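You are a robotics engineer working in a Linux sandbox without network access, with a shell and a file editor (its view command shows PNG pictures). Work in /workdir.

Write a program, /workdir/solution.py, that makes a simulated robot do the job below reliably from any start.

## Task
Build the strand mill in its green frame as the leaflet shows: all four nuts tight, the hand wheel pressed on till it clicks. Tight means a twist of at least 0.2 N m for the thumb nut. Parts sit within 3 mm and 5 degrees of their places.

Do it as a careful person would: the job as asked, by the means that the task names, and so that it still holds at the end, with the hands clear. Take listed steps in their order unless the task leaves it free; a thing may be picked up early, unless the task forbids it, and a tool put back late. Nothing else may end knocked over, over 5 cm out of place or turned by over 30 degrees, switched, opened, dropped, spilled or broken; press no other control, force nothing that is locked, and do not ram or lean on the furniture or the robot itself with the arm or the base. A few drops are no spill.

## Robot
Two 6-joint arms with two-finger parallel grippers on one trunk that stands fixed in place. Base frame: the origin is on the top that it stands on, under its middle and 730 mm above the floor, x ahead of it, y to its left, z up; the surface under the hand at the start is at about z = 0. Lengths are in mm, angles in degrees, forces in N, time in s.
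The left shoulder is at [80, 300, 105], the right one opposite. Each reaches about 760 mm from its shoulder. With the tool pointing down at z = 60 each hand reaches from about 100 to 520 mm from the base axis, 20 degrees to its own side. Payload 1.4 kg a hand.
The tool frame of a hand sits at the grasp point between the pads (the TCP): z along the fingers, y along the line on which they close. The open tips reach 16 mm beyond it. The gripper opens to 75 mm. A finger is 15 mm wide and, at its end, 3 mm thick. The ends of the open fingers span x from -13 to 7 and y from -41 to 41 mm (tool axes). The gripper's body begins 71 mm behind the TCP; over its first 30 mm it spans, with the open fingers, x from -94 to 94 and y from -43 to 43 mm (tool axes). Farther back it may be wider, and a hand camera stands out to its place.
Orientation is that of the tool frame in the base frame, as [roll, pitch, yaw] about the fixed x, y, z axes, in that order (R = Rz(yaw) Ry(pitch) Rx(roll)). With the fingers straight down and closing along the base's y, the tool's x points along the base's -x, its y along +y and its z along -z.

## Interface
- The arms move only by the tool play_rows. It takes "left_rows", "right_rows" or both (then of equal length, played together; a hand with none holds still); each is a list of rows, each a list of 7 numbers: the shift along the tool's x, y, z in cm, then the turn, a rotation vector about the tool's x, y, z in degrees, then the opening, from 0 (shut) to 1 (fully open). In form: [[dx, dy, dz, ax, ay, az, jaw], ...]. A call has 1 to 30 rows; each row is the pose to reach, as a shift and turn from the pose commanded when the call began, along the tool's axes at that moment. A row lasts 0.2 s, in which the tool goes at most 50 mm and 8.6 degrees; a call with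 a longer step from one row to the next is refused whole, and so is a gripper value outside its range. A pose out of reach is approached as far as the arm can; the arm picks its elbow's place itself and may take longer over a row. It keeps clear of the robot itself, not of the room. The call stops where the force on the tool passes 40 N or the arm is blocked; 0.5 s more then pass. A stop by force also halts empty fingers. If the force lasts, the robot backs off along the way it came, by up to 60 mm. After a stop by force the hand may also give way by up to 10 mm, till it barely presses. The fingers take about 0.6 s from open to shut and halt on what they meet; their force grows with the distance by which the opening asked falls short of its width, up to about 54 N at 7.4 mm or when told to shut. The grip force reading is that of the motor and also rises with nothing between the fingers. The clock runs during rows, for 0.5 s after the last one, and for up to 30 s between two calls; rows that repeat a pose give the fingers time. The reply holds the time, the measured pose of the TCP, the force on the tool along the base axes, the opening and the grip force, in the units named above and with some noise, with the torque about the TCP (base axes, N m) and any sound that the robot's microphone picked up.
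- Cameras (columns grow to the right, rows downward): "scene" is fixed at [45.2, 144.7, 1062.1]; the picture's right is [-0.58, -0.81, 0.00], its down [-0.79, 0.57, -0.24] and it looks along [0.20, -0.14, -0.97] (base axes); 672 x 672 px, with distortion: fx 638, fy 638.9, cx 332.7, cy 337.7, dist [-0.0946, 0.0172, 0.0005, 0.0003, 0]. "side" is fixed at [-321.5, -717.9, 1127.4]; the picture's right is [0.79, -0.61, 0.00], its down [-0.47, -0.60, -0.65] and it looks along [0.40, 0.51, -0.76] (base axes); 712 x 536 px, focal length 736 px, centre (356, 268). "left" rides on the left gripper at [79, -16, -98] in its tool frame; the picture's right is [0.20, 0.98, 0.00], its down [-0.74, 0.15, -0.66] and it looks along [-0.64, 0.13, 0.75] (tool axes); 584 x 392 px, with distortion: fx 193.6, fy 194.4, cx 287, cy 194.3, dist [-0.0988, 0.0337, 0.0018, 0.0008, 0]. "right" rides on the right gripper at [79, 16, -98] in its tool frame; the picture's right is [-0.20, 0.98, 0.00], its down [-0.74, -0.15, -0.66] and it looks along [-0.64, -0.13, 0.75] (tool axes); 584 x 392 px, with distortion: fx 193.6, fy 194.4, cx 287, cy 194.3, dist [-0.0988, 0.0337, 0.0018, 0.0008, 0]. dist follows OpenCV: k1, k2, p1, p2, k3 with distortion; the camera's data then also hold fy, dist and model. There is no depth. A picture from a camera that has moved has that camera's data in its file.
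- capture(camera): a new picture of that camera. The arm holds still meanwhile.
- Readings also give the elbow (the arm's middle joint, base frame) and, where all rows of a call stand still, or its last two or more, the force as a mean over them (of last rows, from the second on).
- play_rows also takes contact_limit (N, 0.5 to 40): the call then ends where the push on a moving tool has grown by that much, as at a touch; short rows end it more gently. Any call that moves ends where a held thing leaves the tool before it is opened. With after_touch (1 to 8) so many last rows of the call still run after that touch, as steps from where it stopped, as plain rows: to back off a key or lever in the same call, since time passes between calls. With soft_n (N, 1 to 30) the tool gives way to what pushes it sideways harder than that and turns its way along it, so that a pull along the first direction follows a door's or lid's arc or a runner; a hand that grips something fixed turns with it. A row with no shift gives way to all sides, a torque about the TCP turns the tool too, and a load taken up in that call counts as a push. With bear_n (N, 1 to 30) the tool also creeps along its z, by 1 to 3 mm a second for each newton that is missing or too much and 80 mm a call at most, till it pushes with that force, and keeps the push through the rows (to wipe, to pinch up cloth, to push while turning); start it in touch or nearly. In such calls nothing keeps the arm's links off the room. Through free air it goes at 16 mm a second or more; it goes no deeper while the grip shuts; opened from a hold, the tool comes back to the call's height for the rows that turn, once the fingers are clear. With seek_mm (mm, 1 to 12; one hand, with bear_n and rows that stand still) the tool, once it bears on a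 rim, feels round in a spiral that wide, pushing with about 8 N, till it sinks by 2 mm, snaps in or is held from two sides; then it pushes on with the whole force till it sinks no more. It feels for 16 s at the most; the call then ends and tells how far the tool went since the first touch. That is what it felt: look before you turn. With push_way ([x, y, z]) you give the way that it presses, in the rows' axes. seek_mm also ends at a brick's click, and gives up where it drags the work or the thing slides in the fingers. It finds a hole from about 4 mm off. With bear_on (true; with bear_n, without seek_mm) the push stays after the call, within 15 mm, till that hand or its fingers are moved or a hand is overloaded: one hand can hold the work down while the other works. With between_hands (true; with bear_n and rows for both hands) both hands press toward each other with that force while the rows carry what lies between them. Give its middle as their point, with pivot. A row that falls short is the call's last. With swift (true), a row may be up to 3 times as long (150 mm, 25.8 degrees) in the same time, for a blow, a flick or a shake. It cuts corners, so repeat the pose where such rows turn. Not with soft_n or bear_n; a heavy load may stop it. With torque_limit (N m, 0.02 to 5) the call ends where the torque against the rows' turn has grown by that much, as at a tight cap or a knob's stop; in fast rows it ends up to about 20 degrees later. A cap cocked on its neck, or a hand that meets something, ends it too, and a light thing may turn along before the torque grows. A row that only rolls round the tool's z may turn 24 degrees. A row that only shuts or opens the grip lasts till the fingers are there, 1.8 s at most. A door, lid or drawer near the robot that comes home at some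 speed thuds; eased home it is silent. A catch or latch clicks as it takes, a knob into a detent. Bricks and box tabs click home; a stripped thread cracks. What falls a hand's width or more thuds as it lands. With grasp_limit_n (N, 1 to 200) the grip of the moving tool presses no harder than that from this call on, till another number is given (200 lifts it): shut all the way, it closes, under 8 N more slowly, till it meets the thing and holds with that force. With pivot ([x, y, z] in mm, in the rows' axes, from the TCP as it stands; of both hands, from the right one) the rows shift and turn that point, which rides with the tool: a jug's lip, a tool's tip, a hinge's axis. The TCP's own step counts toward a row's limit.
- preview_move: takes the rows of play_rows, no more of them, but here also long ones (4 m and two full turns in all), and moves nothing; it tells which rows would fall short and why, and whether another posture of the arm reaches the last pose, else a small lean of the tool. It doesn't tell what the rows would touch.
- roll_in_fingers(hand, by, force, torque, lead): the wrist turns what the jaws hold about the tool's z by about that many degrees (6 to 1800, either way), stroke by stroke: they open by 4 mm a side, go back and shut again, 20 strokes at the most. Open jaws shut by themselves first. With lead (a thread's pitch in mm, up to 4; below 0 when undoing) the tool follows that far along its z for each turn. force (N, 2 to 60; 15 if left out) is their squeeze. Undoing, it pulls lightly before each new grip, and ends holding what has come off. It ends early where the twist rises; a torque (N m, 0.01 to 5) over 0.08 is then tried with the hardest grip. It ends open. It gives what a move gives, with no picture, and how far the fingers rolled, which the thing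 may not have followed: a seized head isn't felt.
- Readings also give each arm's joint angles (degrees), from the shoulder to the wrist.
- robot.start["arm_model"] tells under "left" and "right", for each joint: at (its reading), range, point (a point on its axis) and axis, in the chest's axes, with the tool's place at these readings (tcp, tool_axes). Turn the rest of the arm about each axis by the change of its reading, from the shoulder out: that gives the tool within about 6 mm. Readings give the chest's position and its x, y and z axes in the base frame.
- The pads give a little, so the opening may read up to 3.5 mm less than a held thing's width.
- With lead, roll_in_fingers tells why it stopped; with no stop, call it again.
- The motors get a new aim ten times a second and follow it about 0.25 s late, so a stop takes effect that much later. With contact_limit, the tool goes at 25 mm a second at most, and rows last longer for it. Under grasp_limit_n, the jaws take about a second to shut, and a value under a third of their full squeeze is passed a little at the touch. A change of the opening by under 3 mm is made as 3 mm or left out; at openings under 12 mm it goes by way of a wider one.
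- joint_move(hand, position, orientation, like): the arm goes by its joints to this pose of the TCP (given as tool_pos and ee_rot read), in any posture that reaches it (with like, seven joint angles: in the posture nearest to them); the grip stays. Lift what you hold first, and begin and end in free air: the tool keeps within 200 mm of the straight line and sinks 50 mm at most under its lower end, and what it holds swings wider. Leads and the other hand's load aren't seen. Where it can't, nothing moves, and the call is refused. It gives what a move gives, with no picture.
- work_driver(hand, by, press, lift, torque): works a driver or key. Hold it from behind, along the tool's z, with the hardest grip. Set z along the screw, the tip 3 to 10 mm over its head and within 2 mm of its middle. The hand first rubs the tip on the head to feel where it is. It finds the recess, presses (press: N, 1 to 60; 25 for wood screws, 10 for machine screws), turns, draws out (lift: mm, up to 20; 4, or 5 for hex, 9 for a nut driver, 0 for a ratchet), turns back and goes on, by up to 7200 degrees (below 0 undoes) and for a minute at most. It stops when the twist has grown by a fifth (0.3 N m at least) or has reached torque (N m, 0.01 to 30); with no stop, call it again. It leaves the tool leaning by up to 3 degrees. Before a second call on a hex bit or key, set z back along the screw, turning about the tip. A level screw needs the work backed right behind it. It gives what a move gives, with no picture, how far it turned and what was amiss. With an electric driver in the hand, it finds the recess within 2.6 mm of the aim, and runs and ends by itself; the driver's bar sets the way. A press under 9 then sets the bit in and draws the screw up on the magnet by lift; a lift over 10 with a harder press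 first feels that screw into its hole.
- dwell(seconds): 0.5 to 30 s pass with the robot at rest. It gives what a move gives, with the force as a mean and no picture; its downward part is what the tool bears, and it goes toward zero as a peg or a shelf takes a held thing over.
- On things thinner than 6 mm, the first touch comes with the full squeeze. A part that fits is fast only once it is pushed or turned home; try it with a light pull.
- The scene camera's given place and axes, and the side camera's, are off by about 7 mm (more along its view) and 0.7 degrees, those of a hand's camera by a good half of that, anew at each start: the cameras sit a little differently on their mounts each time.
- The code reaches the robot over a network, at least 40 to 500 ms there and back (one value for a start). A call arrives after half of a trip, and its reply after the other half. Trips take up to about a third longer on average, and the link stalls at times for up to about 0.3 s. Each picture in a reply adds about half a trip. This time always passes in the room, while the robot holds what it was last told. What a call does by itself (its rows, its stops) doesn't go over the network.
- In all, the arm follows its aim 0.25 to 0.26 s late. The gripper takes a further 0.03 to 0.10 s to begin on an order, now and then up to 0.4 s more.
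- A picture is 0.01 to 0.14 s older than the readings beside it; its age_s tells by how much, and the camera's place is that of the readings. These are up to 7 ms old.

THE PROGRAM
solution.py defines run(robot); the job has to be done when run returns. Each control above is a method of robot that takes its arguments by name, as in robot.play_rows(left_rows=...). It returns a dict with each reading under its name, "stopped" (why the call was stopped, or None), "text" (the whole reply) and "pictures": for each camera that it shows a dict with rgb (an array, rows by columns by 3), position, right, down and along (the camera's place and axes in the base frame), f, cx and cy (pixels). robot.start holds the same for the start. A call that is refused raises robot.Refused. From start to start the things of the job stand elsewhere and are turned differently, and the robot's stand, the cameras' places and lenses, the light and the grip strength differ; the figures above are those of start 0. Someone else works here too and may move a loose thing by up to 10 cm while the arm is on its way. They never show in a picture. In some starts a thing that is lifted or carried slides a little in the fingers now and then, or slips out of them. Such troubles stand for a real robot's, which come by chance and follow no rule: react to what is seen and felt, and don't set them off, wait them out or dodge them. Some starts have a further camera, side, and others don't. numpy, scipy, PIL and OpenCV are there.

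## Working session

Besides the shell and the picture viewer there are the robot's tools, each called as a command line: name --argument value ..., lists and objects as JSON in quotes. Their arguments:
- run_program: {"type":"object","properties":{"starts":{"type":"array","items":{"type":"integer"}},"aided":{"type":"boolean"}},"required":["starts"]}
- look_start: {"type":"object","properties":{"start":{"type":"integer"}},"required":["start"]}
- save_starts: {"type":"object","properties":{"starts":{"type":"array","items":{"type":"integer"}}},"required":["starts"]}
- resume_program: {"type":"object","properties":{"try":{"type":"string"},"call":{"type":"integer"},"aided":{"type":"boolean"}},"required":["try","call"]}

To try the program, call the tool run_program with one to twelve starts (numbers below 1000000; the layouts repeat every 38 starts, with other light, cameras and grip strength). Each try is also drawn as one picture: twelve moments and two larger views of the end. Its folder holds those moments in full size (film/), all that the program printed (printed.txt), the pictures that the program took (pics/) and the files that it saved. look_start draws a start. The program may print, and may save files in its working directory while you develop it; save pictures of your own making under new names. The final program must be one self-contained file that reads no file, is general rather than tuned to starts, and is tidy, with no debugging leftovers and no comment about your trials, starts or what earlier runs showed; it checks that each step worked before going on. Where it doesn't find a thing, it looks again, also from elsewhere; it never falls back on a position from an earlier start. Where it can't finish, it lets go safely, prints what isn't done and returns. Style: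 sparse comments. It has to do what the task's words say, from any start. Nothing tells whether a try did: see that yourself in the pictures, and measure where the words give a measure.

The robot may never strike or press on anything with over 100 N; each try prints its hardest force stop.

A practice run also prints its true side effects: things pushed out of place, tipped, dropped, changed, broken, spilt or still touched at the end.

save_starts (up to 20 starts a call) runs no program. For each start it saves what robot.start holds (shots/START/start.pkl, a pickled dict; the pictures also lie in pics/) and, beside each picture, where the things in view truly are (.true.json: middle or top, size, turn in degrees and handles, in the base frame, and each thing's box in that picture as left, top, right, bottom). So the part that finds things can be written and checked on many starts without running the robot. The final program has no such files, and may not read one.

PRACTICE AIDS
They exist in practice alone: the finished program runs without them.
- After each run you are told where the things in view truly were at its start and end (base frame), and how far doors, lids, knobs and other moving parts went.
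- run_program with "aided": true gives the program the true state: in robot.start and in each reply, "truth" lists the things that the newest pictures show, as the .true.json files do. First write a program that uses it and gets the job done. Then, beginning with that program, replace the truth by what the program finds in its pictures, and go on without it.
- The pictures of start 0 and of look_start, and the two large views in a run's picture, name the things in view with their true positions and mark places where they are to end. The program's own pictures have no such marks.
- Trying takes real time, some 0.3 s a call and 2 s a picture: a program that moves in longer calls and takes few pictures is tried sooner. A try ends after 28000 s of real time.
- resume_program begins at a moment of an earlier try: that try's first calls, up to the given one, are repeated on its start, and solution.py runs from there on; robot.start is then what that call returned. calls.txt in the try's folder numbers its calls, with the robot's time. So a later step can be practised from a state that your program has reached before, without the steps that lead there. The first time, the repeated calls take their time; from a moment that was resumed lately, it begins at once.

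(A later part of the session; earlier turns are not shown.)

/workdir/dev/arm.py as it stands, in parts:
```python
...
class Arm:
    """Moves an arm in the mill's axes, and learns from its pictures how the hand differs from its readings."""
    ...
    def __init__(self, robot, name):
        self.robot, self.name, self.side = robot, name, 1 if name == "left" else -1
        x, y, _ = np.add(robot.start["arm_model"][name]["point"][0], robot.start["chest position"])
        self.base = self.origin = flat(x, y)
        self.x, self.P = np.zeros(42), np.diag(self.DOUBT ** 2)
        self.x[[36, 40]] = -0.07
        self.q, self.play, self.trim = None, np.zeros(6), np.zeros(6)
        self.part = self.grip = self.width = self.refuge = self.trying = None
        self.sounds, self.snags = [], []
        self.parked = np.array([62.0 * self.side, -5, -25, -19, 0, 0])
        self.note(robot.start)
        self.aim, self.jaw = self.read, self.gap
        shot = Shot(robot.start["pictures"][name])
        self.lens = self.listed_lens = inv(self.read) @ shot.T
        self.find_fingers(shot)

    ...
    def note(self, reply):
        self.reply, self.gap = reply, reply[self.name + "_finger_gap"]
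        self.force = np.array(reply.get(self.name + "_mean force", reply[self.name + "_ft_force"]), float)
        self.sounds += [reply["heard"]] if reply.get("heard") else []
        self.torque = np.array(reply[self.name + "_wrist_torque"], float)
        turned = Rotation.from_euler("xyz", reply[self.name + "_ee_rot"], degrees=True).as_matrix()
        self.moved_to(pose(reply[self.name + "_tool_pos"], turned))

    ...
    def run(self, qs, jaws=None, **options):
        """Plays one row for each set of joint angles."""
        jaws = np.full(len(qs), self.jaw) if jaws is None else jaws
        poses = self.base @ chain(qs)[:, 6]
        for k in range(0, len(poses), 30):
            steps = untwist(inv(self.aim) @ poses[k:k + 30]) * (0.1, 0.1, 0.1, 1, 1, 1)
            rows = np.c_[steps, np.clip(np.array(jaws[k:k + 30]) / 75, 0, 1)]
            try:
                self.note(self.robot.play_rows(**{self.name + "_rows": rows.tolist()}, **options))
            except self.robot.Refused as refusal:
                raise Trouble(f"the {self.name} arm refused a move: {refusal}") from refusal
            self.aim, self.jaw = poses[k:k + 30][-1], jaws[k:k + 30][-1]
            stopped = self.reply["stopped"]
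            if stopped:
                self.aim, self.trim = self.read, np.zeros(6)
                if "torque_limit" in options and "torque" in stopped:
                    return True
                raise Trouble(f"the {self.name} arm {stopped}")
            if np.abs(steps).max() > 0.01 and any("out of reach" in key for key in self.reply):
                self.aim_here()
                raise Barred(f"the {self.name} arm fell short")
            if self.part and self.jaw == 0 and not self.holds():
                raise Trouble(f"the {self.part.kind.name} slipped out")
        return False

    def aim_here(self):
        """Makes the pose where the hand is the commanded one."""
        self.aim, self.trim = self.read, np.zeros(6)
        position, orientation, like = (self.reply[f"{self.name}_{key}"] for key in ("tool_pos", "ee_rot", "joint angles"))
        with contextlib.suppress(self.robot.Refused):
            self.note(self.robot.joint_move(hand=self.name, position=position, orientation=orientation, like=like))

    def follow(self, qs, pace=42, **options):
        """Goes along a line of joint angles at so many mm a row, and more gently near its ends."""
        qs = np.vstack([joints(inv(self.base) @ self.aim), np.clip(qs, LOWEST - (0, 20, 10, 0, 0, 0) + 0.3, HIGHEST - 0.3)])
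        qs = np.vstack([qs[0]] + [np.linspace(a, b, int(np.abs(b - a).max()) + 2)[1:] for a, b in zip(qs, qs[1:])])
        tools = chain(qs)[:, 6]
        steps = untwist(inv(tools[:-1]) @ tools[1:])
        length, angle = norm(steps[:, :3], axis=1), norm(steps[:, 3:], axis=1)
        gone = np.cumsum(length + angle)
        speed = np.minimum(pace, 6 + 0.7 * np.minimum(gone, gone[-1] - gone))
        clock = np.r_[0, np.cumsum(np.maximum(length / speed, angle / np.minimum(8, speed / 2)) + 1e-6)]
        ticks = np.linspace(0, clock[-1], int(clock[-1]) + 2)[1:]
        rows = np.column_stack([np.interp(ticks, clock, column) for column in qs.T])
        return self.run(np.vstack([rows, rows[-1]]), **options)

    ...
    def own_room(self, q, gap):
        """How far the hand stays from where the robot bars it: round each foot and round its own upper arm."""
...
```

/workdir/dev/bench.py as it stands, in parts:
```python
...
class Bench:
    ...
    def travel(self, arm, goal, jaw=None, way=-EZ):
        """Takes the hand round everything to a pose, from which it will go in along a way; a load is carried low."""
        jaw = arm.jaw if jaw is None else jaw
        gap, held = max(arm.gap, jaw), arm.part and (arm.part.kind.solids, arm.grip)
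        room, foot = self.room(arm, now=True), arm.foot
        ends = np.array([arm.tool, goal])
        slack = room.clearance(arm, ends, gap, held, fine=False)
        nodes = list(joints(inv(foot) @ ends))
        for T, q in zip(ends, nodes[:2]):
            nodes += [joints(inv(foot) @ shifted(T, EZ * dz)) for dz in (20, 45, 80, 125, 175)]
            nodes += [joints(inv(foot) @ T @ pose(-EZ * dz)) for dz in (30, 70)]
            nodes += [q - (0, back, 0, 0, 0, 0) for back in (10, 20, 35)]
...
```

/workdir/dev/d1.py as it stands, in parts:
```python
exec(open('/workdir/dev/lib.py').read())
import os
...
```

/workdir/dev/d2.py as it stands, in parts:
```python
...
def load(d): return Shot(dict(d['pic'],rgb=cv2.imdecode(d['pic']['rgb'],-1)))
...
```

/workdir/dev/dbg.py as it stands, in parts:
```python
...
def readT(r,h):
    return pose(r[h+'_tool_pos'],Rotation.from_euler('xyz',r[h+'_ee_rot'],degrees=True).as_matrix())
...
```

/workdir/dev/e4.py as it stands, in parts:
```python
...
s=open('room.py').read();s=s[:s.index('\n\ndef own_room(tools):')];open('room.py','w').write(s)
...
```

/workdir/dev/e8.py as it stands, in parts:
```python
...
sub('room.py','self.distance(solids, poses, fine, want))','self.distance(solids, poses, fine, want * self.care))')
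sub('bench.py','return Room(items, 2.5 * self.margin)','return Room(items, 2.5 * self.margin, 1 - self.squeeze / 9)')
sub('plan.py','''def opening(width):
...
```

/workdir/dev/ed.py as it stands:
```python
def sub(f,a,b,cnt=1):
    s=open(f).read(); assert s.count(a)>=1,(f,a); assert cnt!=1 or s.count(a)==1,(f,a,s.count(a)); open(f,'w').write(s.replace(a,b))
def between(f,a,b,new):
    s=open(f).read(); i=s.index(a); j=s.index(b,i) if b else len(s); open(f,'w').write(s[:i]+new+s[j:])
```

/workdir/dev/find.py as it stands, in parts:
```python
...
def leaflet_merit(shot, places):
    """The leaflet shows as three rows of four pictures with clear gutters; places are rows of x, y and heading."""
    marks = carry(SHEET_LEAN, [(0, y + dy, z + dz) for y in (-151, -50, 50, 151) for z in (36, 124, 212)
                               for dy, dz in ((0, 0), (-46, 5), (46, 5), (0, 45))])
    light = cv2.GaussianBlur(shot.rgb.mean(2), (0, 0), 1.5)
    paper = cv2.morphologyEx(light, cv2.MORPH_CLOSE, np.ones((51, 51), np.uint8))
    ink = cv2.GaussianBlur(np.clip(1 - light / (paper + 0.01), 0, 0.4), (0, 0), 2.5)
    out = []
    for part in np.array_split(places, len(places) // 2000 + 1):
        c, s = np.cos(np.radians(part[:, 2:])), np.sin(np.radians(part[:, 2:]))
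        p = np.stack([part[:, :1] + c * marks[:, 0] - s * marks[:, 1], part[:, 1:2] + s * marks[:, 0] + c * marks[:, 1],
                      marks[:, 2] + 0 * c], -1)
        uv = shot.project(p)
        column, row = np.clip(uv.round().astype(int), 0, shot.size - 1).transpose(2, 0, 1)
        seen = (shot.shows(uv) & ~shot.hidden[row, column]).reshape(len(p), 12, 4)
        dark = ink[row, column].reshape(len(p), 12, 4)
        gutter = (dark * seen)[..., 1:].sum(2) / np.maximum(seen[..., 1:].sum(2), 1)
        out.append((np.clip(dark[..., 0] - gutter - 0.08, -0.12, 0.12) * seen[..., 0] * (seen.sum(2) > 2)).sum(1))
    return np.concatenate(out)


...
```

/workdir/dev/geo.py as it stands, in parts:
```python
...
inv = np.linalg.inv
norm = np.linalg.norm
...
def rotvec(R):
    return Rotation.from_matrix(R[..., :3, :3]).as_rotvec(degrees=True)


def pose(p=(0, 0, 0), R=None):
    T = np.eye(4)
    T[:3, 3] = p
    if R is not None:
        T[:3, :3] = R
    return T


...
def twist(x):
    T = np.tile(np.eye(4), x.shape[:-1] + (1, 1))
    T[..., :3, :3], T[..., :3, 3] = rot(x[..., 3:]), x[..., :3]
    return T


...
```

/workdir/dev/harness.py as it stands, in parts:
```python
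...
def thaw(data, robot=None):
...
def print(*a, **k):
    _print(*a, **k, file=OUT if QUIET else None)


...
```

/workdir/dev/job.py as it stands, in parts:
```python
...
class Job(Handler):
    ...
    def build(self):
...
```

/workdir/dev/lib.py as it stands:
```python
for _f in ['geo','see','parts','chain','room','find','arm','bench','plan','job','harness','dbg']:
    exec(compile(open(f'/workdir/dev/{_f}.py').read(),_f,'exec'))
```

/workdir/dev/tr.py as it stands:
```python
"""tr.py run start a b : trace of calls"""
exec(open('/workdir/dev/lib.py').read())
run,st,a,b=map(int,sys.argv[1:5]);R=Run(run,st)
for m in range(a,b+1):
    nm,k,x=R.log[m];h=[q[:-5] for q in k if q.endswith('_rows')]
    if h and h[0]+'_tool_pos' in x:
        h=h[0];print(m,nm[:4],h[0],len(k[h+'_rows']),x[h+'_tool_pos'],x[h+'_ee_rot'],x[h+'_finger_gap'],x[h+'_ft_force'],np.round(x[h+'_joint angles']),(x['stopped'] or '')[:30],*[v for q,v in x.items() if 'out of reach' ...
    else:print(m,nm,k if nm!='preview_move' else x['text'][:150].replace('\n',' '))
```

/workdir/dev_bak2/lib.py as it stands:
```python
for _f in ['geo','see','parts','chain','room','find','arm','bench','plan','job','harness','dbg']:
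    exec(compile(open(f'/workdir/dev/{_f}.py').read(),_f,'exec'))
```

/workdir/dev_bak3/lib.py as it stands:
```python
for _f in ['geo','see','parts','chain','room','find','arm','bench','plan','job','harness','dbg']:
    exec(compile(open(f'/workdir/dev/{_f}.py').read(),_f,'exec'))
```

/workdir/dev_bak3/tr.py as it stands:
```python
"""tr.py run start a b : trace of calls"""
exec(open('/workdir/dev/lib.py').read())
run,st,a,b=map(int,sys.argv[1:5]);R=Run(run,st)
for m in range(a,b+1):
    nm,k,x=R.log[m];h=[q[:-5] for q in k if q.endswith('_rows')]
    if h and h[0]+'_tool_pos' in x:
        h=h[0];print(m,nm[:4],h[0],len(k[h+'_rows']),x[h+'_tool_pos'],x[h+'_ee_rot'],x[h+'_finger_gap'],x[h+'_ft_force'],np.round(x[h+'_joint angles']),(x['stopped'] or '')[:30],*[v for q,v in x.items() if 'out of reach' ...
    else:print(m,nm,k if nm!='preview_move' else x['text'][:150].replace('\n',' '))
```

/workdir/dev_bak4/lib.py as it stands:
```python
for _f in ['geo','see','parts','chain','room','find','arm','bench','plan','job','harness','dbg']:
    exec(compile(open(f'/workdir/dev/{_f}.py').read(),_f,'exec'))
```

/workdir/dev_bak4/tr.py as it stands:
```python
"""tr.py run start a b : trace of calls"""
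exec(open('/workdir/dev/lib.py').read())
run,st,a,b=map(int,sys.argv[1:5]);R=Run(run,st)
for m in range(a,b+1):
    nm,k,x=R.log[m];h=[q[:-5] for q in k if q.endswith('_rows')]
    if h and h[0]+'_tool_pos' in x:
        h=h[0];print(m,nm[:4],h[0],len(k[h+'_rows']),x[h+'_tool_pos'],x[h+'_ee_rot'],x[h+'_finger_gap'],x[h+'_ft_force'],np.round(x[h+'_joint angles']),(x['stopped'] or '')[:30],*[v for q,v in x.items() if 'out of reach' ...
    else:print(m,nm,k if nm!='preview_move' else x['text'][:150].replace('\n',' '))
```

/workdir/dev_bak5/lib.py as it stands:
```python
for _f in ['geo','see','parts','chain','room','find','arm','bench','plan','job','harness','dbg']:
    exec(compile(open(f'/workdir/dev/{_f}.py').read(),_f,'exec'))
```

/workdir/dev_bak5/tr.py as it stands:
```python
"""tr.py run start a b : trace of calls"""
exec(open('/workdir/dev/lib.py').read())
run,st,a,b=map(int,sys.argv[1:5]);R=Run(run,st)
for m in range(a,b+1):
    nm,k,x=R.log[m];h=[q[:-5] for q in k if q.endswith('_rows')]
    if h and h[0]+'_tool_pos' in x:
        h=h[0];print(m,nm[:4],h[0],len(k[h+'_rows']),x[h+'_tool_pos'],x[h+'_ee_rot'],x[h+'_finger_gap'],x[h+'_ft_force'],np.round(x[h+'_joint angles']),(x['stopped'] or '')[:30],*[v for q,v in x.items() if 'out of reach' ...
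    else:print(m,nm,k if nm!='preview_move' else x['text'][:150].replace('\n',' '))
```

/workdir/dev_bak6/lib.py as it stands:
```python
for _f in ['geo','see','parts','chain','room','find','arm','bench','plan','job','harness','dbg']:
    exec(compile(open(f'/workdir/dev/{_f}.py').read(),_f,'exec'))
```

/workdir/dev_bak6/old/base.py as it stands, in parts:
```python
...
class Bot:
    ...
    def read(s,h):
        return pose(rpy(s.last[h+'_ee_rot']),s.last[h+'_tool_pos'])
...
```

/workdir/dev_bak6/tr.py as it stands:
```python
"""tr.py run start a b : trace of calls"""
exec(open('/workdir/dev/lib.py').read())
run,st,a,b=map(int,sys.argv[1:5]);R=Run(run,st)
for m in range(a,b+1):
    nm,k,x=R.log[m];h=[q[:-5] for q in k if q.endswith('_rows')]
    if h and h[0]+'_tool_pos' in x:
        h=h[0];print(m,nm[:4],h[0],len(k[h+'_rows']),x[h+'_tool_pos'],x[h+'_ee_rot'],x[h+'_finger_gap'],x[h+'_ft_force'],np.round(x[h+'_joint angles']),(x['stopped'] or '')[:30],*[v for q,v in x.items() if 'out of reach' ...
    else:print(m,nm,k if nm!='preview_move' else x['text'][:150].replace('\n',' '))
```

```bash
cd /workdir/dev; cat > ck.py <<'EOF'
import pickle,glob,sys
for d in sorted(glob.glob(f'/workdir/runs/{int(sys.argv[1]):03d}_*')):
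    log,notes,check=pickle.load(open(d+'/log.pkl','rb'))
    seen={}
    for n,name,k,r in log:
        for t in r.get('truth') or []:
            z=t['centre'][2]
            for key,zz in (('brass',58),('brass',115),('nut',144),('guide',57),('wheel',71),('clamp',132),('spacer',87)):
                if key in t['name'] and z==zz: seen.setdefault((key,zz),{})[tuple(round(c/12) for c in t['centre'][:2])]=t['tilt']; last=t
    print(d[-11:],{k[0][:3]+str(k[1]):list(v.values())[-4:] for k,v in seen.items()})
print([t for t in log[-3][3].get('truth') or [] if 'nut' in t['name']][:1], last)
EOF
python3 ck.py 36; grep -n -B8 "TROUBLE 867" ../runs/036_start36/out.txt | cut -c1-200;  python3 tr.py 36 36 858 870; python3 tr.py 36 36 930 946
```

```text
036_start24 {'bra58': [0, 0], 'spa87': [0, 0], 'bra115': [180, 180], 'nut144': [0, 0, 0, 0], 'cla132': [0, 0], 'whe71': [89, 90, 90], 'gui57': [0]}
036_start27 {'bra58': [0, 0], 'spa87': [0, 0, 0], 'bra115': [180, 180], 'nut144': [0, 0, 0, 0], 'cla132': [0, 0], 'whe71': [91, 90, 90, 90], 'gui57': [0]}
/036_start3 {'bra115': [180, 180], 'bra58': [0, 0], 'spa87': [0, 0], 'nut144': [0, 0, 0, 0], 'cla132': [0, 0], 'whe71': [90, 91, 91, 90], 'gui57': [0]}
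036_start32 {'bra58': [0, 0], 'spa87': [0, 0], 'bra115': [180, 180], 'nut144': [0, 0, 0, 0], 'cla132': [0, 180], 'whe71': [85, 86, 90], 'gui57': [2]}
036_start34 {'bra58': [0, 0], 'spa87': [0, 0], 'bra115': [180, 180], 'nut144': [0, 0, 0, 0], 'cla132': [0, 0], 'whe71': [91, 90], 'gui57': [0]}
036_start35 {'bra58': [0, 0], 'spa87': [0, 0], 'bra115': [180, 180], 'nut144': [0, 0, 0, 0], 'cla132': [0, 0], 'whe71': [90, 90], 'gui57': [2]}
036_start36 {'bra58': [0, 0], 'spa87': [0, 0], 'bra115': [180, 180], 'nut144': [0, 0, 0, 0], 'cla132': [0, 0], 'whe71': [90, 89, 90], 'gui57': [0]}
036_start54 {'bra58': [0, 0, 0], 'spa87': [0, 0, 0], 'bra115': [180, 180], 'nut144': [0, 0, 0, 0], 'cla132': [0, 0], 'whe71': [90, 90, 90, 90], 'gui57': [0]}
[{'name': 'thumb nut', 'centre': [335.0, 110.0, 144.0], 'size': [26.0, 26.0, 16.0], 'yaw': -28.0, 'tilt': 0, 'foot_top_z': [136.0, 152.0]}] {'name': 'wooden hand wheel', 'centre': [330.0, 67.0, 71.0], 'size': [54.0, 54.0, 32.0], 'yaw': -45.0, 'tilt': 90, 'foot_top_z': [44.0, 98.0]}
658-plan hand wheel [-268.14 -148.28   24.5 ] right hand wheel 14 0.0
659-  recognise 859 [('hand ', '0.48/53', '1.0'), ('hand ', '0.48/32', '1.0'), ('hand ', '0.30/24', '0.0')]
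660-  recognise 861 [('hand ', '0.48/53 0.61/70', '1.0'), ('hand ', '0.61/70 0.48/52', '1.0'), ('hand ', '0.48/32 0.61/42', '1.0')]
661-  locate hand wheel 0.60 a0.87 n86 s1.1 True 861 [-0.56  0.6  -0.16] [-0.2   0.1  -0.67 -0.02 -0.04  0.03]
662-  review hand wheel [-268.69 -147.05   24.5 ] 0.28
663-# 861 done t=1706
664-plan hand wheel [-268.69 -147.05   24.5 ] right hand wheel 14 0.0
665-  locate hand wheel 0.79 a0.94 n87 s0.5 True 863 [-0.86 -3.58  0.25] [ 0.26  0.   -0.33 -0.01  0.05 -0.  ]
666:>> TROUBLE 867 the right hand does not get to the hand wheel
858 play r 14 [79.1, -152.2, 105.5] [-178.0, 10.8, -105.3] 74.9 [-0.1, 0.8, 0.6] [ 84. -28.   0. 129.  68.  94.   9.] 
859 capture {'camera': 'right'}
860 play r 12 [89.7, -170.1, 104.8] [-177.8, 19.0, -45.5] 74.9 [-0.7, 0.7, 1.7] [ 74. -38.   0. 134.  73.  75. -59.] 
861 capture {'camera': 'right'}
862 play r 14 [87.1, -151.2, 62.4] [179.9, -29.6, -105.4] 70.0 [0.2, -0.2, 1.3] [ 77.  14.   0. 116.  79.  89.   2.] 
863 capture {'camera': 'right'}
864 play r 5 [86.2, -158.2, 52.1] [179.8, -30.5, -104.6] 70.0 [0.5, -1.4, 1.2] [ 78.  14.   0. 119.  77.  89.   2.] 
865 play r 4 [75.7, -141.2, 49.9] [179.5, -29.6, -107.1] 70.0 [0.4, -0.7, 1.2] [ 79.  16.   0. 116.  77.  86.   5.] 
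866 play r 3 [74.4, -141.4, 49.2] [178.9, -30.0, -107.0] 70.0 [-0.8, -2.0, 0.2] [ 79.  16.   0. 116.  77.  86.   5.] 
867 play r 3 [73.4, -141.5, 49.6] [179.0, -30.2, -106.8] 70.0 [-0.8, -2.3, -1.0] [ 79.  17.   0. 116.  77.  86.   5.] 
868 play r 3 [74.0, -148.3, 60.7] [179.1, -31.0, -105.9] 70.0 [1.8, 2.2, 0.3] [ 79.  15.   0. 116.  80.  86.   5.] 
869 play r 9 [78.3, -155.8, 105.3] [-178.3, 10.2, -104.7] 74.9 [1.1, 0.5, -0.4] [ 84. -28.   0. 129.  69.  93.   8.] 
870 capture {'camera': 'right'}
930 capture {'camera': 'right'}
931 play r 5 [76.9, -138.7, 49.8] [159.5, 16.3, -34.0] 70.0 [-0.1, -0.9, 1.0] [ 76.  -5.   0. 129.  71.  68. -76.] 
932 play r 4 [66.0, -124.4, 51.4] [159.7, 17.7, -34.7] 70.0 [-0.3, -2.5, -0.7] [ 79.  -4.   0. 127.  70.  66. -72.] 
933 play r 3 [63.5, -120.6, 51.1] [160.2, 18.4, -34.2] 70.0 [-0.2, -1.7, -0.5] [ 79.  -4.   0. 127.  69.  66. -72.] 
934 play r 2 [63.6, -118.3, 50.7] [160.4, 18.8, -34.3] 70.0 [-0.6, -0.7, -0.5] [ 79.  -4.   0. 126.  69.  66. -72.] 
935 capture {'camera': 'right'}
936 play r 4 [60.2, -117.7, 35.0] [160.7, 19.1, -29.8] 70.0 [1.2, 0.2, 1.5] [ 81.  -2.   0. 129.  66.  66. -75.]  row 3 (row 3: the arm would meet the robot's body; short by 4.0 mm and 1.0 degrees)
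937 joint_move {'hand': 'right', 'position': [60.2, -117.7, 35.0], 'orientation': [160.7, 19.1, -29.8], 'like': [80.9, -1.7, 0.0, 128.6, 65.8, 66.1, -75.3]}
938 capture {'camera': 'right'}
939 play r 3 [60.5, -117.9, 35.1] [160.7, 19.1, -29.9] 51.8 [0.0, -0.1, -0.7] [ 81.  -2.   0. 129.  66.  66. -75.] 
940 play r 5 [61.3, -117.2, 65.8] [160.7, 19.1, -29.9] 51.8 [0.6, -0.5, -2.4] [ 81.  -4.   0. 123.  73.  66. -75.] 
941 capture {'camera': 'right'}
942 play r 30 [327.5, -113.7, 191.2] [126.1, -15.6, 114.8] 51.8 [1.9, 1.0, 0.9] [ 21. -33.   0. 139.  20.  78. 101.] 
943 play r 6 [323.1, -113.1, 73.9] [126.0, -15.7, 114.9] 51.8 [-0.2, -1.5, 0.8] [ 22. -22.   0. 163. -15.  78. 101.] 
944 play r 2 [322.7, -112.5, 73.6] [126.1, -15.7, 114.9] 51.8 [1.0, -0.7, 0.2] [ 22. -22.   0. 163. -15.  78. 101.] 
945 play r 2 [323.2, -111.9, 74.9] [125.9, -15.6, 115.0] 51.8 [-0.2, -1.8, -1.2] [ 22. -22.   0. 162. -15.  78. 101.] 
946 capture {'camera': 'right'}
```

```bash
cd /workdir/dev; cat > rp.py <<'EOF'
exec(open('/workdir/dev/lib.py').read())
class Stop(BaseException):pass
class Replay:
    Refused=type('Refused',(Exception,),{})
    def __init__(s,R,n,end): s.R,s.n,s.end=R,n,end
    def __getattr__(s,name):
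        def call(**k):
            s.n+=1
            if s.n>s.end: raise Stop
            nm,kk,r=s.R.log[s.n];assert nm==name,(s.n,nm,name)
            r=dict(r);r['pictures']={c:s.R.pic(s.n,c) for c in r['pictures']}
            return r
        return call
def replay(run,st,n,end):
    R=Run(run,st);job=thaw(R.check[n][1],Replay(R,n,end))
    try: job.build()
    except Stop: pass
    return job
EOF
cat > /tmp/t.py <<'EOF'
exec(open('/workdir/dev/rp.py').read())
old=Arm.run
def run2(self,qs,*a,**k):
    r=old(self,qs,*a,**k);print(self.robot.n,'cmd',qs[-1],'got-cmd',self.q-qs[-1],'trim',self.trim,'pos',self.read[:3,3]-self.aim[:3,3],'own %.0f'%self.own_room(self.q,self.gap));return r
Arm.run=run2
replay(36,36,861,868)
EOF
python3 /tmp/t.py
```

```text
Traceback (most recent call last):
  File "/tmp/t.py", line 1, in <module>
    exec(open('/workdir/dev/rp.py').read())
    ~~~~^^^^^^^^^^^^^^^^^^^^^^^^^^^^^^^^^^^
  File "<string>", line 1, in <module>
  File "<string>", line 2, in <module>
  File "dbg", line 2, in <module>
    old=Arm.run
ModuleNotFoundError: No module named 'mont'
```

```bash
cd /workdir/dev; export PYTHONPATH=/workdir/dev; python3 /tmp/t.py
```

```text
Traceback (most recent call last):
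  File "/tmp/t.py", line 1, in <module>
    exec(open('/workdir/dev/rp.py').read())
    ~~~~^^^^^^^^^^^^^^^^^^^^^^^^^^^^^^^^^^^
  File "<string>", line 1, in <module>
  File "<string>", line 2, in <module>
  File "geo", line 5, in <module>
    Arm.run=run2
    ^^^^^^^^^^
ModuleNotFoundError: No module named 'cv2'
```

```bash
cd /workdir/dev; cp /tmp/t.py t_.py; python3 t_.py
```

```text
plan hand wheel [-268.69 -147.05   24.5 ] right hand wheel 14 0.0
862 cmd [79.1  16.34 22.31 -9.4   4.88 -6.96] got-cmd [-1.75 -2.83  4.29 -1.14 -3.42  4.56] trim [0. 0. 0. 0. 0. 0.] pos [ 14.45 -20.12  -2.26] own 25
  locate hand wheel 0.79 a0.94 n87 s0.5 True 863 [-0.86 -3.58  0.25] [ 0.26  0.   -0.33 -0.01  0.05 -0.  ]Traceback (most recent call last):
  File "/workdir/dev/t_.py", line 6, in <module>
    replay(36,36,861,868)
    ~~~~~~^^^^^^^^^^^^^^^
  File "<string>", line 16, in replay
  File "job", line 489, in build
  File "job", line 448, in advance
  File "job", line 434, in fetch
  File "job", line 111, in pick
  File "job", line 23, in locate
  File "harness", line 95, in NOTE
IndexError: list index out of range
```

```bash
cd /workdir/dev; sed -i 's/^def replay/def NOTE(*a):pass\ndef mark(*a):pass\ndef replay/' rp.py; python3 t_.py; python3 - <<'EOF'
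exec(open('/workdir/dev/lib.py').read())
R=Run(36,36)
for n in (858,860,862,864):print(n,R.log[n][2]['text'][:420].replace('\n',' | '))
EOF
```

```text
plan hand wheel [-268.69 -147.05   24.5 ] right hand wheel 14 0.0
862 cmd [79.1  16.34 22.31 -9.4   4.88 -6.96] got-cmd [-1.75 -2.83  4.29 -1.14 -3.42  4.56] trim [0. 0. 0. 0. 0. 0.] pos [ 14.45 -20.12  -2.26] own 25
  locate hand wheel 0.79 a0.94 n87 s0.5 True 863 [-0.86 -3.58  0.25] [ 0.26  0.   -0.33 -0.01  0.05 -0.  ]
864 cmd [ 79.38  16.85  24.71 -12.37   4.77  -6.93] got-cmd [-1.88 -2.79  4.49 -0.4  -3.5   5.12] trim [0. 0. 0. 0. 0. 0.] pos [ 14.61 -23.92  -0.23] own 14
865 cmd [ 80.7   18.8   21.69 -12.1    7.22  -9.92] got-cmd [-1.57 -2.65  4.65 -0.98 -3.65  4.5 ] trim [ 1.32  1.95 -3.    0.28  2.45 -3.  ] pos [ 14.81 -22.65  -2.65] own 27
866 cmd [ 80.82  19.13  21.7  -11.76   7.89  -9.93] got-cmd [-1.77 -2.66  4.69 -1.33 -3.78  4.68] trim [ 1.44  2.28 -3.    0.61  3.   -3.  ] pos [ 15.99 -21.91  -3.65] own 25
867 cmd [ 80.9   19.26  21.7  -11.51   7.89  -9.92] got-cmd [-1.52 -2.69  4.59 -1.38 -3.79  4.57] trim [ 1.54  2.41 -3.    0.86  3.   -3.  ] pos [ 15.4  -21.08  -3.56] own 25
>> TROUBLE 867 the right hand does not get to the hand wheel
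868 cmd [80.89 17.45 21.54 -8.74  7.08 -8.33] got-cmd [-1.47 -2.53  4.65 -1.55 -3.45  3.76] trim [ 1.54  2.41 -3.    0.86  3.   -3.  ] pos [ 13.63 -20.29  -4.65] own 25
858 time_s: 1702.2 | left_tool_pos: [203.1, 581.9, 345.2] | left_ee_rot: [-179.3, 46.3, -116.2] | left_ft_force: [1.1, -0.2, 0.1] | left_wrist_torque: [0.02, -0.02, 0.02] | left_finger_gap: 38.3 | left_finger_force: 0.0 | left_joint angles: [-63.3, -6.1, 0.0, 65.7, 74.1, 89.6, 0.3] | left_elbow: [56.2, 292.9, 368.0] | right_tool_pos: [79.1, -152.2, 105.5] | right_ee_rot: [-178.0, 10.8, -105.3] | right_ft_force: [-0.1, 0.8, 0.6] | right_wrist_to
860 time_s: 1706.0 | left_tool_pos: [203.1, 581.9, 345.2] | left_ee_rot: [-179.3, 46.3, -116.2] | left_ft_force: [-0.1, -0.1, 0.1] | left_wrist_torque: [0.01, 0.0, 0.04] | left_finger_gap: 38.3 | left_finger_force: 0.1 | left_joint angles: [-63.3, -6.1, 0.0, 65.7, 74.1, 89.6, 0.3] | left_elbow: [56.2, 292.9, 368.0] | right_tool_pos: [89.7, -170.1, 104.8] | right_ee_rot: [-177.8, 19.0, -45.5] | right_ft_force: [-0.7, 0.7, 1.7] | right_wrist_torq
862 time_s: 1710.4 | left_tool_pos: [203.1, 581.9, 345.2] | left_ee_rot: [-179.3, 46.3, -116.2] | left_ft_force: [-0.7, -0.1, -0.1] | left_wrist_torque: [-0.02, -0.02, 0.01] | left_finger_gap: 38.3 | left_finger_force: 0.0 | left_joint angles: [-63.3, -6.1, 0.0, 65.7, 74.1, 89.6, 0.3] | left_elbow: [56.2, 292.9, 368.0] | right_tool_pos: [87.1, -151.2, 62.4] | right_ee_rot: [179.9, -29.6, -105.4] | right_ft_force: [0.2, -0.2, 1.3] | right_wrist_
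864 time_s: 1712.4 | left_tool_pos: [203.1, 581.9, 345.2] | left_ee_rot: [-179.3, 46.3, -116.2] | left_ft_force: [-0.6, -0.4, -1.0] | left_wrist_torque: [0.04, 0.01, 0.03] | left_finger_gap: 38.3 | left_finger_force: 0.1 | left_joint angles: [-63.3, -6.1, 0.0, 65.7, 74.1, 89.6, 0.3] | left_elbow: [56.2, 292.9, 368.0] | right_tool_pos: [86.2, -158.2, 52.1] | right_ee_rot: [179.8, -30.5, -104.6] | right_ft_force: [0.5, -1.4, 1.2] | right_wrist_to
```

```bash
cd /workdir/dev; grep -n "^# 8" ../runs/036_start36/out.txt | tr '\n' ' '; sed -i 's/replay(36,36,861,868)/replay(36,36,int(sys.argv[1]),int(sys.argv[2]))/' t_.py; sed -n 640,660p ../runs/036_start36/out.txt | cut -c1-160
```

```text
657:# 857 done t=1698 663:# 861 done t=1706 671:# 872 done t=1724 679:# 883 done t=1743 687:# 894 done t=1762 693:# 899 done t=1779   stroke 14 16 23.1 [-2.1 -4.8 -1.7] [-0.07  0.04  0.08] [ 0.94 -0.42  6.27] 830
  stroke 15 16 24.8 [-2.2 -5.  -0.3] [ 0.04  0.02 -0.02] [ 1.26 -0.51  5.79] 834
  stroke 16 16 24.8 [-0.6 -4.   0.2] [-0.12  0.04  0.03] [ 1.94 -0.52  5.17] 838
  stroke 17 16 23.1 [-1.4 -2.7 -0.3] [-0.12 -0.05  0.11] [ 1.86 -0.56  5.66] 842
!stopped 846 stopped in row 4 (right hand): the torque grew by the amount asked; the commanded pose is now the me
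  stroke 18 2 24.8 [-3.6 -3.1 -2.7] [ 0.07 -0.1  -0.11] [-0.15  1.94  8.38] 846
  twist 3 24.8 [ 0.7 -1.4  2.6] [ 0.03 -0.04  0.21] [0.04 1.77 7.79] 847
  twist 4 24.8 [-1.1 -2.8 -0.3] [0.03 0.14 0.39] [0.21 2.35 7.47] 848
  twist 5 24.8 [ 2.1 -0.5  3.3] [0.05 0.05 0.3 ] [0.95 3.05 7.74] 849
  twist 6 24.4 [2.2 0.8 5.1] [0.   0.1  0.18] [0.73 1.34 7.37] 850
  twist 7 23.4 [1.7 1.1 3.3] [-0.02 -0.01  0.07] [1.02 1.66 7.45] 851
  twist 8 23.1 [-2.  -3.1  0.5] [-0.05 -0.04  0.35] [1.75 1.72 7.15] 852
  twist 9 23.4 [-1.1 -4.9  0.9] [0.1  0.01 0.49] [1.54 1.81 7.25] 853
  twist 10 23.4 [-2.2 -4.  -0.5] [-0.2   0.07  0.46] [2.08 1.39 7.27] 854
tight after 18 strokes [0.14 0.03 0.31 0.45 0.42] idle 0.04 854
  frame right 0.91 n26 s0.4 True 857 [ 0.05  0.18 -0.04 -0.02  0.01  0.01]
  check back left thumb nut 0.81 a0.86 n74 [-0.09 -0.08  0.28] 857
# 857 done t=1698
plan hand wheel [-268.14 -148.28   24.5 ] right hand wheel 14 0.0
  recognise 859 [('hand ', '0.48/53', '1.0'), ('hand ', '0.48/32', '1.0'), ('hand ', '0.30/24', '0.0')]
  recognise 861 [('hand ', '0.48/53 0.61/70', '1.0'), ('hand ', '0.61/70 0.48/52', '1.0'), ('hand ', '0.48/32 0.61/42', '1.0')]
```

```bash
cd /workdir/dev; grep -n "^# [67]" ../runs/036_start36/out.txt | tail -3; python3 t_.py $(grep "^# [67]" ../runs/036_start36/out.txt | tail -1 | cut -d' ' -f2) 861 | grep cmd | tail -24 | cut -c1-200;  python3 - <<'EOF'
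exec(open('/workdir/dev/lib.py').read())
R=Run(36,36)
for n in range(840,861):
    r=R.log[n][2];print(n,[k for k in r if not k.startswith(('left','right'))],r['stopped'])
EOF
```

```text
597:# 734 done t=1415
602:# 736 done t=1419
621:# 765 done t=1454
835 cmd [ 57.22  36.82 -40.67 -12.01 -32.47 -60.62] got-cmd [ 0.13 -1.18  1.95 -1.47  0.03  0.99] trim [-0.01 -0.1  -0.08 -0.33  0.12 -0.43] pos [-1.27 -0.5   0.48] own 179
836 cmd [ 43.    36.25 -39.72 -12.6   31.5   65.2 ] got-cmd [ 0.07 -0.48  0.58 -0.15 -0.09  0.36] trim [-0.01 -0.1  -0.08 -0.33  0.12 -0.43] pos [-1.06 -0.68  0.88] own 176
837 cmd [ 43.    36.25 -39.72 -12.6   31.5   65.2 ] got-cmd [ 0.09 -0.12  0.28 -0.12 -0.16  0.49] trim [-0.01 -0.1  -0.08 -0.33  0.12 -0.43] pos [-0.16  0.02 -0.52] own 176
838 cmd [ 57.2   36.82 -40.67 -12.01 -32.48 -60.62] got-cmd [ 0.02 -0.87  1.56 -1.31 -0.15  1.69] trim [-0.01 -0.1  -0.08 -0.33  0.12 -0.43] pos [ 0.12 -1.31  0.08] own 179
839 cmd [ 57.2   36.82 -40.67 -12.01 -32.48 -60.62] got-cmd [ 0.08 -0.96  1.76 -1.39 -0.15  1.39] trim [-0.01 -0.1  -0.08 -0.33  0.12 -0.43] pos [-0.38 -1.01 -0.12] own 179
840 cmd [ 43.    36.24 -39.72 -12.6   31.37  65.2 ] got-cmd [ 0.02  0.   -0.12  0.16  0.19  0.45] trim [-0.01 -0.1  -0.08 -0.33  0.12 -0.43] pos [-0.43  0.37  0.64] own 176
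841 cmd [ 43.    36.24 -39.72 -12.6   31.37  65.2 ] got-cmd [ 0.08  0.01  0.07 -0.03  0.08  0.41] trim [-0.01 -0.1  -0.08 -0.33  0.12 -0.43] pos [-0.43  0.67 -0.36] own 176
842 cmd [ 57.21  36.82 -40.67 -12.02 -32.51 -60.62] got-cmd [ 0.   -1.3   2.21 -1.8  -0.08  1.62] trim [-0.01 -0.1  -0.08 -0.33  0.12 -0.43] pos [-0.05 -1.43  0.5 ] own 180
843 cmd [ 57.21  36.82 -40.67 -12.02 -32.51 -60.62] got-cmd [-0.05 -1.36  2.28 -1.86 -0.17  1.76] trim [-0.01 -0.1  -0.08 -0.33  0.12 -0.43] pos [ 0.45 -1.93  0.7 ] own 180
844 cmd [ 43.    36.24 -39.72 -12.6   31.37  65.2 ] got-cmd [ 0.15 -0.76  1.09 -0.59 -0.05  0.11] trim [-0.01 -0.1  -0.08 -0.33  0.12 -0.43] pos [-1.73 -0.23  0.84] own 177
845 cmd [ 43.    36.24 -39.72 -12.6   31.37  65.2 ] got-cmd [ 0.18 -0.12 -0.17  0.25 -0.05  0.61] trim [-0.01 -0.1  -0.08 -0.33  0.12 -0.43] pos [-1.03  0.57  1.54] own 176
846 cmd [ 57.2   36.82 -40.67 -12.01 -32.47 -60.62] got-cmd [-13.28  -9.02  15.12 -15.37  59.47 109.19] trim [0. 0. 0. 0. 0. 0.] pos [0. 0. 0.] own 182
847 cmd [ 44.71  25.5  -21.37 -32.29  22.42  39.4 ] got-cmd [-0.13  0.1  -0.48  0.68  1.58  2.7 ] trim [0. 0. 0. 0. 0. 0.] pos [-1.44  1.46  2.01] own 181
848 cmd [ 45.62  23.29 -17.78 -36.51  18.36  31.48] got-cmd [-0.03 -0.19  0.1  -0.06  1.4   2.52] trim [0. 0. 0. 0. 0. 0.] pos [-1.28  1.96  1.68] own 179
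849 cmd [ 46.63  21.62 -15.09 -39.71  13.93  23.86] got-cmd [-0.11  0.11 -0.39  0.13  1.69  2.76] trim [0. 0. 0. 0. 0. 0.] pos [-0.5   2.6   1.94] own 176
850 cmd [ 47.72  20.45 -13.24 -41.94   9.23  16.48] got-cmd [-0.15  0.22 -0.67  0.69  1.31  2.03] trim [0. 0. 0. 0. 0. 0.] pos [-0.7   0.87  1.6 ] own 171
851 cmd [ 48.88  19.78 -12.17 -43.24   4.34   9.26] got-cmd [-0.09 -0.27  0.18 -0.31  0.98  1.4 ] trim [0. 0. 0. 0. 0. 0.] pos [-0.5   1.07  1.66] own 172
852 cmd [ 50.05  19.57 -11.87 -43.63  -0.64   2.13] got-cmd [-0.13 -0.04 -0.15 -0.1   1.36  3.1 ] trim [0. 0. 0. 0. 0. 0.] pos [0.29 1.1  1.43] own 173
853 cmd [ 51.23  19.85 -12.32 -43.11  -5.61  -5.  ] got-cmd [-0.15 -0.24  0.16 -0.44  1.54  3.4 ] trim [0. 0. 0. 0. 0. 0.] pos [0.05 1.05 1.51] own 176
854 cmd [ 52.37  20.6  -13.53 -41.68 -10.48 -12.21] got-cmd [-0.24 -0.48  0.6  -0.97  1.69  4.05] trim [0. 0. 0. 0. 0. 0.] pos [0.57 0.54 1.39] own 180
855 cmd [ 52.37  20.6  -13.53 -41.68 -10.48 -12.21] got-cmd [-0.28 -0.46  0.45 -0.85  1.71  4.07] trim [0. 0. 0. 0. 0. 0.] pos [0.77 0.44 1.89] own 180
856 cmd [ 52.06  21.47 -21.86 -35.07  -8.75  -8.11] got-cmd [ 0.   -0.71  1.19 -1.31  1.    3.29] trim [0. 0. 0. 0. 0. 0.] pos [-0.08  0.57  0.52] own 164
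858 cmd [ 87.59 -23.68  35.95 -22.17  -4.03 -16.7 ] got-cmd [-3.52 -4.25  3.09  0.72  0.31  7.47] trim [0. 0. 0. 0. 0. 0.] pos [ 13.04 -18.34  -3.28] own 21
860 cmd [ 81.33 -35.6   42.47 -21.58  13.87  47.45] got-cmd [-7.58 -2.6   1.19  4.61  1.5  11.38] trim [0. 0. 0. 0. 0. 0.] pos [ 15.43 -19.62  -2.22] own 18
840 ['stopped', 'text', 'time_s', 'chest position', 'chest axes', 'truth', 'pictures'] None
841 ['stopped', 'text', 'time_s', 'chest position', 'chest axes', 'truth', 'pictures'] None
842 ['stopped', 'text', 'time_s', 'chest position', 'chest axes', 'truth', 'pictures'] None
843 ['stopped', 'text', 'time_s', 'chest position', 'chest axes', 'truth', 'pictures'] None
844 ['stopped', 'text', 'time_s', 'chest position', 'chest axes', 'truth', 'pictures'] None
845 ['stopped', 'text', 'time_s', 'chest position', 'chest axes', 'truth', 'pictures'] None
846 ['stopped', 'text', 'time_s', 'chest position', 'chest axes', 'stopped in row 4 (right hand)', 'truth', 'pictures'] stopped in row 4 (right hand): the torque grew by the amount asked; the commanded pose is now the measured one
847 ['stopped', 'text', 'time_s', 'chest position', 'chest axes', 'truth', 'pictures'] None
848 ['stopped', 'text', 'time_s', 'chest position', 'chest axes', 'truth', 'pictures'] None
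849 ['stopped', 'text', 'time_s', 'chest position', 'chest axes', 'truth', 'pictures'] None
850 ['stopped', 'text', 'time_s', 'chest position', 'chest axes', 'truth', 'pictures'] None
851 ['stopped', 'text', 'time_s', 'chest position', 'chest axes', 'truth', 'pictures'] None
852 ['stopped', 'text', 'time_s', 'chest position', 'chest axes', 'truth', 'pictures'] None
853 ['stopped', 'text', 'time_s', 'chest position', 'chest axes', 'truth', 'pictures'] None
854 ['stopped', 'text', 'time_s', 'chest position', 'chest axes', 'truth', 'pictures'] None
855 ['stopped', 'text', 'time_s', 'chest position', 'chest axes', 'truth', 'pictures'] None
856 ['stopped', 'text', 'time_s', 'chest position', 'chest axes', 'truth', 'pictures'] None
857 ['stopped', 'text', 'taken', 'truth', 'pictures'] None
858 ['stopped', 'text', 'time_s', 'chest position', 'chest axes', 'truth', 'pictures'] None
859 ['stopped', 'text', 'taken', 'truth', 'pictures'] None
860 ['stopped', 'text', 'time_s', 'chest position', 'chest axes', 'truth', 'pictures'] None
```

```bash
cd /workdir/dev; python3 - <<'EOF'
exec(open('/workdir/dev/lib.py').read())
R=Run(36,36)
print(R.log[858][2]['text'][420:])
print(np.round(R.log[858][1]['right_rows'],1))
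EOF
sed -n 855,862p ../runs/036_start36/calls.txt | cut -c1-200
```

```text
rque: [0.04, 0.0, 0.04]
right_finger_gap: 74.9
right_finger_force: 0.1
right_joint angles: [84.1, -27.9, 0.0, 129.0, 68.5, 93.7, 9.2]
right_elbow: [48.7, -403.0, 338.1]
right joints allow a turn about the tool's z of: [110.0, -130.0]
chest position: [0.0, 0.2, 105.0]
chest axes: [[1.0, 0.0, 0.0], [0.0, 1.0, 0.0], [0.0, 0.0, 1.0]]
[[ -0.1   0.   -1.1  -0.8  -0.5  -2.3   1. ]
 [  0.3   0.2  -3.2  -1.4  -0.4  -3.5   1. ]
 [  3.3   2.4  -4.6  -3.4   2.1  -5.6   1. ]
 [  6.5   4.2  -6.1  -5.4   4.8  -7.9   1. ]
 [  9.9   5.6  -7.5  -7.2   7.4 -10.2   1. ]
 [ 13.4   6.7  -8.9  -8.7  10.1 -12.7   1. ]
 [ 17.1   7.2 -10.2 -10.1  12.9 -15.3   1. ]
 [ 20.9   7.4 -11.4 -11.2  15.7 -18.    1. ]
 [ 24.7   7.1 -12.4 -12.2  18.4 -20.9   1. ]
 [ 28.5   6.4 -13.3 -12.8  21.2 -23.8   1. ]
 [ 31.    5.7 -13.7 -13.1  22.9 -25.8   1. ]
 [ 32.2   5.3 -13.9 -13.3  23.8 -26.8   1. ]
 [ 32.8   5.1 -14.  -13.3  24.2 -27.3   1. ]
 [ 32.8   5.1 -14.  -13.3  24.2 -27.3   1. ]]
855 1696.8 s play_rows
856 1698.2 s play_rows
857 1698.4 s capture
858 1702.2 s play_rows
859 1702.3 s capture
860 1706.0 s play_rows
861 1706.2 s capture
862 1710.4 s play_rows
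```

```bash
cd /workdir/dev; python3 - <<'EOF'
exec(open('/workdir/dev/lib.py').read())
for run,st in ((35,30),(36,36),(36,24)):
    R=Run(run,st);aim={h:readT(R.log[0][2],h) for h in ('left','right')};seg={h:[] for h in aim};print(run,st,aim['left'][:3,3])
    def flush(h,n):
        if len(seg[h])>8:
            s=np.array(seg[h]);print('  ',h,'to',n,len(s),'median',np.median(s,0).round(1),'p95 mm',np.percentile(norm(s[:,:3],axis=1),95).round(1))
        seg[h]=[]
    for n in range(1,max(R.log)+1):
        nm,k,r=R.log[n]
        if nm=='joint_move':
            h=k['hand'];flush(h,n);aim[h]=pose(k['position'],Rotation.from_euler('xyz',k['orientation'],degrees=True).as_matrix())
        for h in aim:
            if h+'_rows' in k and nm=='play_rows':
                aim[h]=aim[h]@twist(np.array(k[h+'_rows'][-1][:6])*(10,10,10,1,1,1))
                rd=readT(r,h)
                if r['stopped']: flush(h,n);aim[h]=rd
                else: seg[h].append(np.r_[rd[:3,3]-aim[h][:3,3],rotvec(rd@inv(aim[h]))])
    for h in aim:flush(h,n)
EOF
```

```text
35 30 [400.1 297.4 109.5]
   left to 610 418 median [ 0.1 -0.2  0.4  0.2  0.  -0. ] p95 mm 3.6
   left to 720 99 median [ 0.3  1.3 -0.   0.1  0.1  0.9] p95 mm 2.6
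   right to 829 139 median [-0.6  0.5  0.8  0.1  0.   0.1] p95 mm 2.7
   right to 938 98 median [ 0.2 -1.1  0.5 -0.1 -0.2  0.7] p95 mm 2.8
   left to 1031 9 median [ 0.5 -0.8  0.3 -0.5  0.1  3.3] p95 mm 10.2
   right to 1031 74 median [ 0.3 -0.4 -0.3 -0.2  0.1  0.8] p95 mm 10.0
36 36 [397.1 297.1 133. ]
   right to 497 175 median [-0.3 -0.  -0.  -0.1  0.   0. ] p95 mm 2.1
   left to 609 300 median [-0.7  0.5 -0.2  0.1  0.2 -0.1] p95 mm 4.5
   right to 725 105 median [-0.5 -0.2 -0.9 -0.3 -0.1  0.8] p95 mm 4.4
   right to 846 110 median [-0.5 -0.8  0.3 -0.  -0.3  0.7] p95 mm 3.0
   right to 937 63 median [ 13.7 -20.3  -2.8  -0.6  -0.8   4. ] p95 mm 27.4
   left to 1014 11 median [ 0.9 -0.4  1.2 -0.1 -0.1  1.3] p95 mm 8.7
   right to 1014 64 median [-0.4 -1.  -0.2 -0.3  0.1 -0. ] p95 mm 10.5
36 24 [398.5 297.2 135.3]
   left to 457 325 median [-1.   0.2  0.4  0.2  0.2 -0. ] p95 mm 8.6
   left to 568 100 median [-0.8  0.7 -0.3 -0.2  0.2  0.5] p95 mm 2.5
   right to 675 118 median [-0.2 -0.5  0.1  0.   0.1  0. ] p95 mm 2.0
   right to 688 12 median [-0.4  0.5  0.7 -0.3 -0.2  1.8] p95 mm 1.6
   right to 812 113 median [-0.5 -0.4  0.5 -0.  -0.2  0.5] p95 mm 2.8
   right to 890 62 median [-1.1 -0.3 -0.4 -0.1  0.2  0.2] p95 mm 7.7
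```

```bash
cd /workdir/dev; python3 - <<'EOF'
from ed import *
sub('arm.py','''                self.aim, self.trim = self.read, np.zeros(6)
                if "torque_limit"''','''                self.aim, self.trim, self.adrift = self.read, np.zeros(6), True
                if "torque_limit"''')
between('arm.py','    def aim_here(self):','    def follow(','''    def aim_here(self):
        """Makes the pose where the hand is the commanded one; after a stop that is known only roughly."""
        self.aim, self.trim, self.adrift = self.read, np.zeros(6), True
        turn = Rotation.from_matrix(self.aim[:3, :3]).as_euler("xyz", degrees=True)
        with contextlib.suppress(self.robot.Refused):
            self.note(self.robot.joint_move(hand=self.name, position=self.aim[:3, 3].tolist(), orientation=turn.tolist(),
                                            like=self.reply[self.name + "_joint angles"]))
            self.adrift = False

''')
sub('arm.py','''        self.aim, self.jaw = self.read, self.gap
''','''        self.aim, self.jaw, self.adrift = self.read, self.gap, False
''')
sub('bench.py','''        jaw = arm.jaw if jaw is None else jaw
''','''        if arm.adrift:
            arm.aim_here()
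        jaw = arm.jaw if jaw is None else jaw
''')
EOF
grep -n "self.reply\b" arm.py job.py bench.py | head -20; grep -n -B3 -A12 "peck strand" ../runs/036_start35/out.txt | cut -c1-150 | head -70
```

```text
arm.py:47:        self.reply, self.gap = reply, reply[self.name + "_finger_gap"]
arm.py:106:            stopped = self.reply["stopped"]
arm.py:112:            if np.abs(steps).max() > 0.01 and any("out of reach" in key for key in self.reply):
arm.py:125:                                            like=self.reply[self.name + "_joint angles"]))
739-  press 14.5 lag [ 2.12  0.11 -0.86] force [-0.5 -1.7  0.1] 954
740-  press 12.0 lag [ 2.37 -0.65 -1.47] force [0.3 0.3 2.8] 955
741-  press 9.5 lag [ 2.34 -0.56 -3.34] force [ 0.3  0.9 10.5] 956
742:>> peck strand guide [0. 0.] [-0.64  0.65] -3.2 956
743-  press 17.0 lag [ 0.87 -1.87 -1.44] force [-0.9 -0.3  0.6] 958
744-  press 14.5 lag [ 1.55 -1.48 -1.37] force [0.  0.2 1. ] 959
745-  press 12.0 lag [ 2.33 -0.79 -1.6 ] force [1.6 2.2 4.1] 960
746-  press 9.5 lag [ 2.69 -0.85 -3.42] force [0.9 1.7 9.6] 961
747:>> peck strand guide [ 0.5 -1. ] [-0.5  -0.06] -3.1 961
748-  press 17.0 lag [ 1.54 -1.33 -0.55] force [1.  1.4 1. ] 963
749-  press 14.5 lag [ 1.88 -1.04  0.54] force [2.4 2.1 1.2] 964
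750-  press 12.0 lag [ 1.88 -0.74 -1.5 ] force [0.2 1.9 5. ] 965
751-  press 9.5 lag [ 2.32 -0.72 -3.52] force [ 1.4  0.3 10.3] 966
752:>> peck strand guide [ 1.5 -1. ] [ 1.   -1.31] -3.0 966
753-  press 17.0 lag [ 0.7  -0.85 -1.13] force [0.9 1.5 1.2] 968
754-  press 14.5 lag [ 1.18 -0.99 -0.55] force [2.3 1.1 1.2] 969
755-  press 12.0 lag [ 1.21 -1.52 -1.91] force [1.9 1.3 4.2] 970
756-  press 9.5 lag [ 1.42 -1.42 -3.91] force [ 1.6  1.6 10.3] 971
757:>> peck strand guide [-1.  -1.5] [-1.29 -1.05] -2.6 971
758-  press 17.0 lag [ 0.81 -1.49 -1.74] force [-0.1 -0.3  0.1] 973
759-  press 14.5 lag [ 0.66 -1.74 -1.94] force [-0.6  0.1  1.5] 974
760-  press 12.0 lag [ 1.35 -0.76 -0.76] force [1.6 1.6 1.6] 975
761-  press 9.5 lag [ 1.01 -0.85 -0.84] force [1.1 0.5 1.4] 976
762-  press 7.0 lag [ 1.3  -1.21 -1.43] force [0.4 0.  0.9] 977
763-strand guide right felt [-0.17  2.24  0.  ] 977
764-  press -2.0 lag [ 0.57  0.64 -4.25] force [-2.6 -1.5 11.8] 978
765-  press 1.3 lag [ 0.65  0.72 -1.75] force [-4.7 -4.7  2.4] 979
766-  frame right 0.78 n122 s1.6 True 982 [-0.19  0.25  0.02 -0.14  0.09 -0.14]
767-  check strand guide 0.63 a0.82 n85 [-1.19  0.2  -0.54] 982
768-# 982 done t=1746
769->> done 16 of 16
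```

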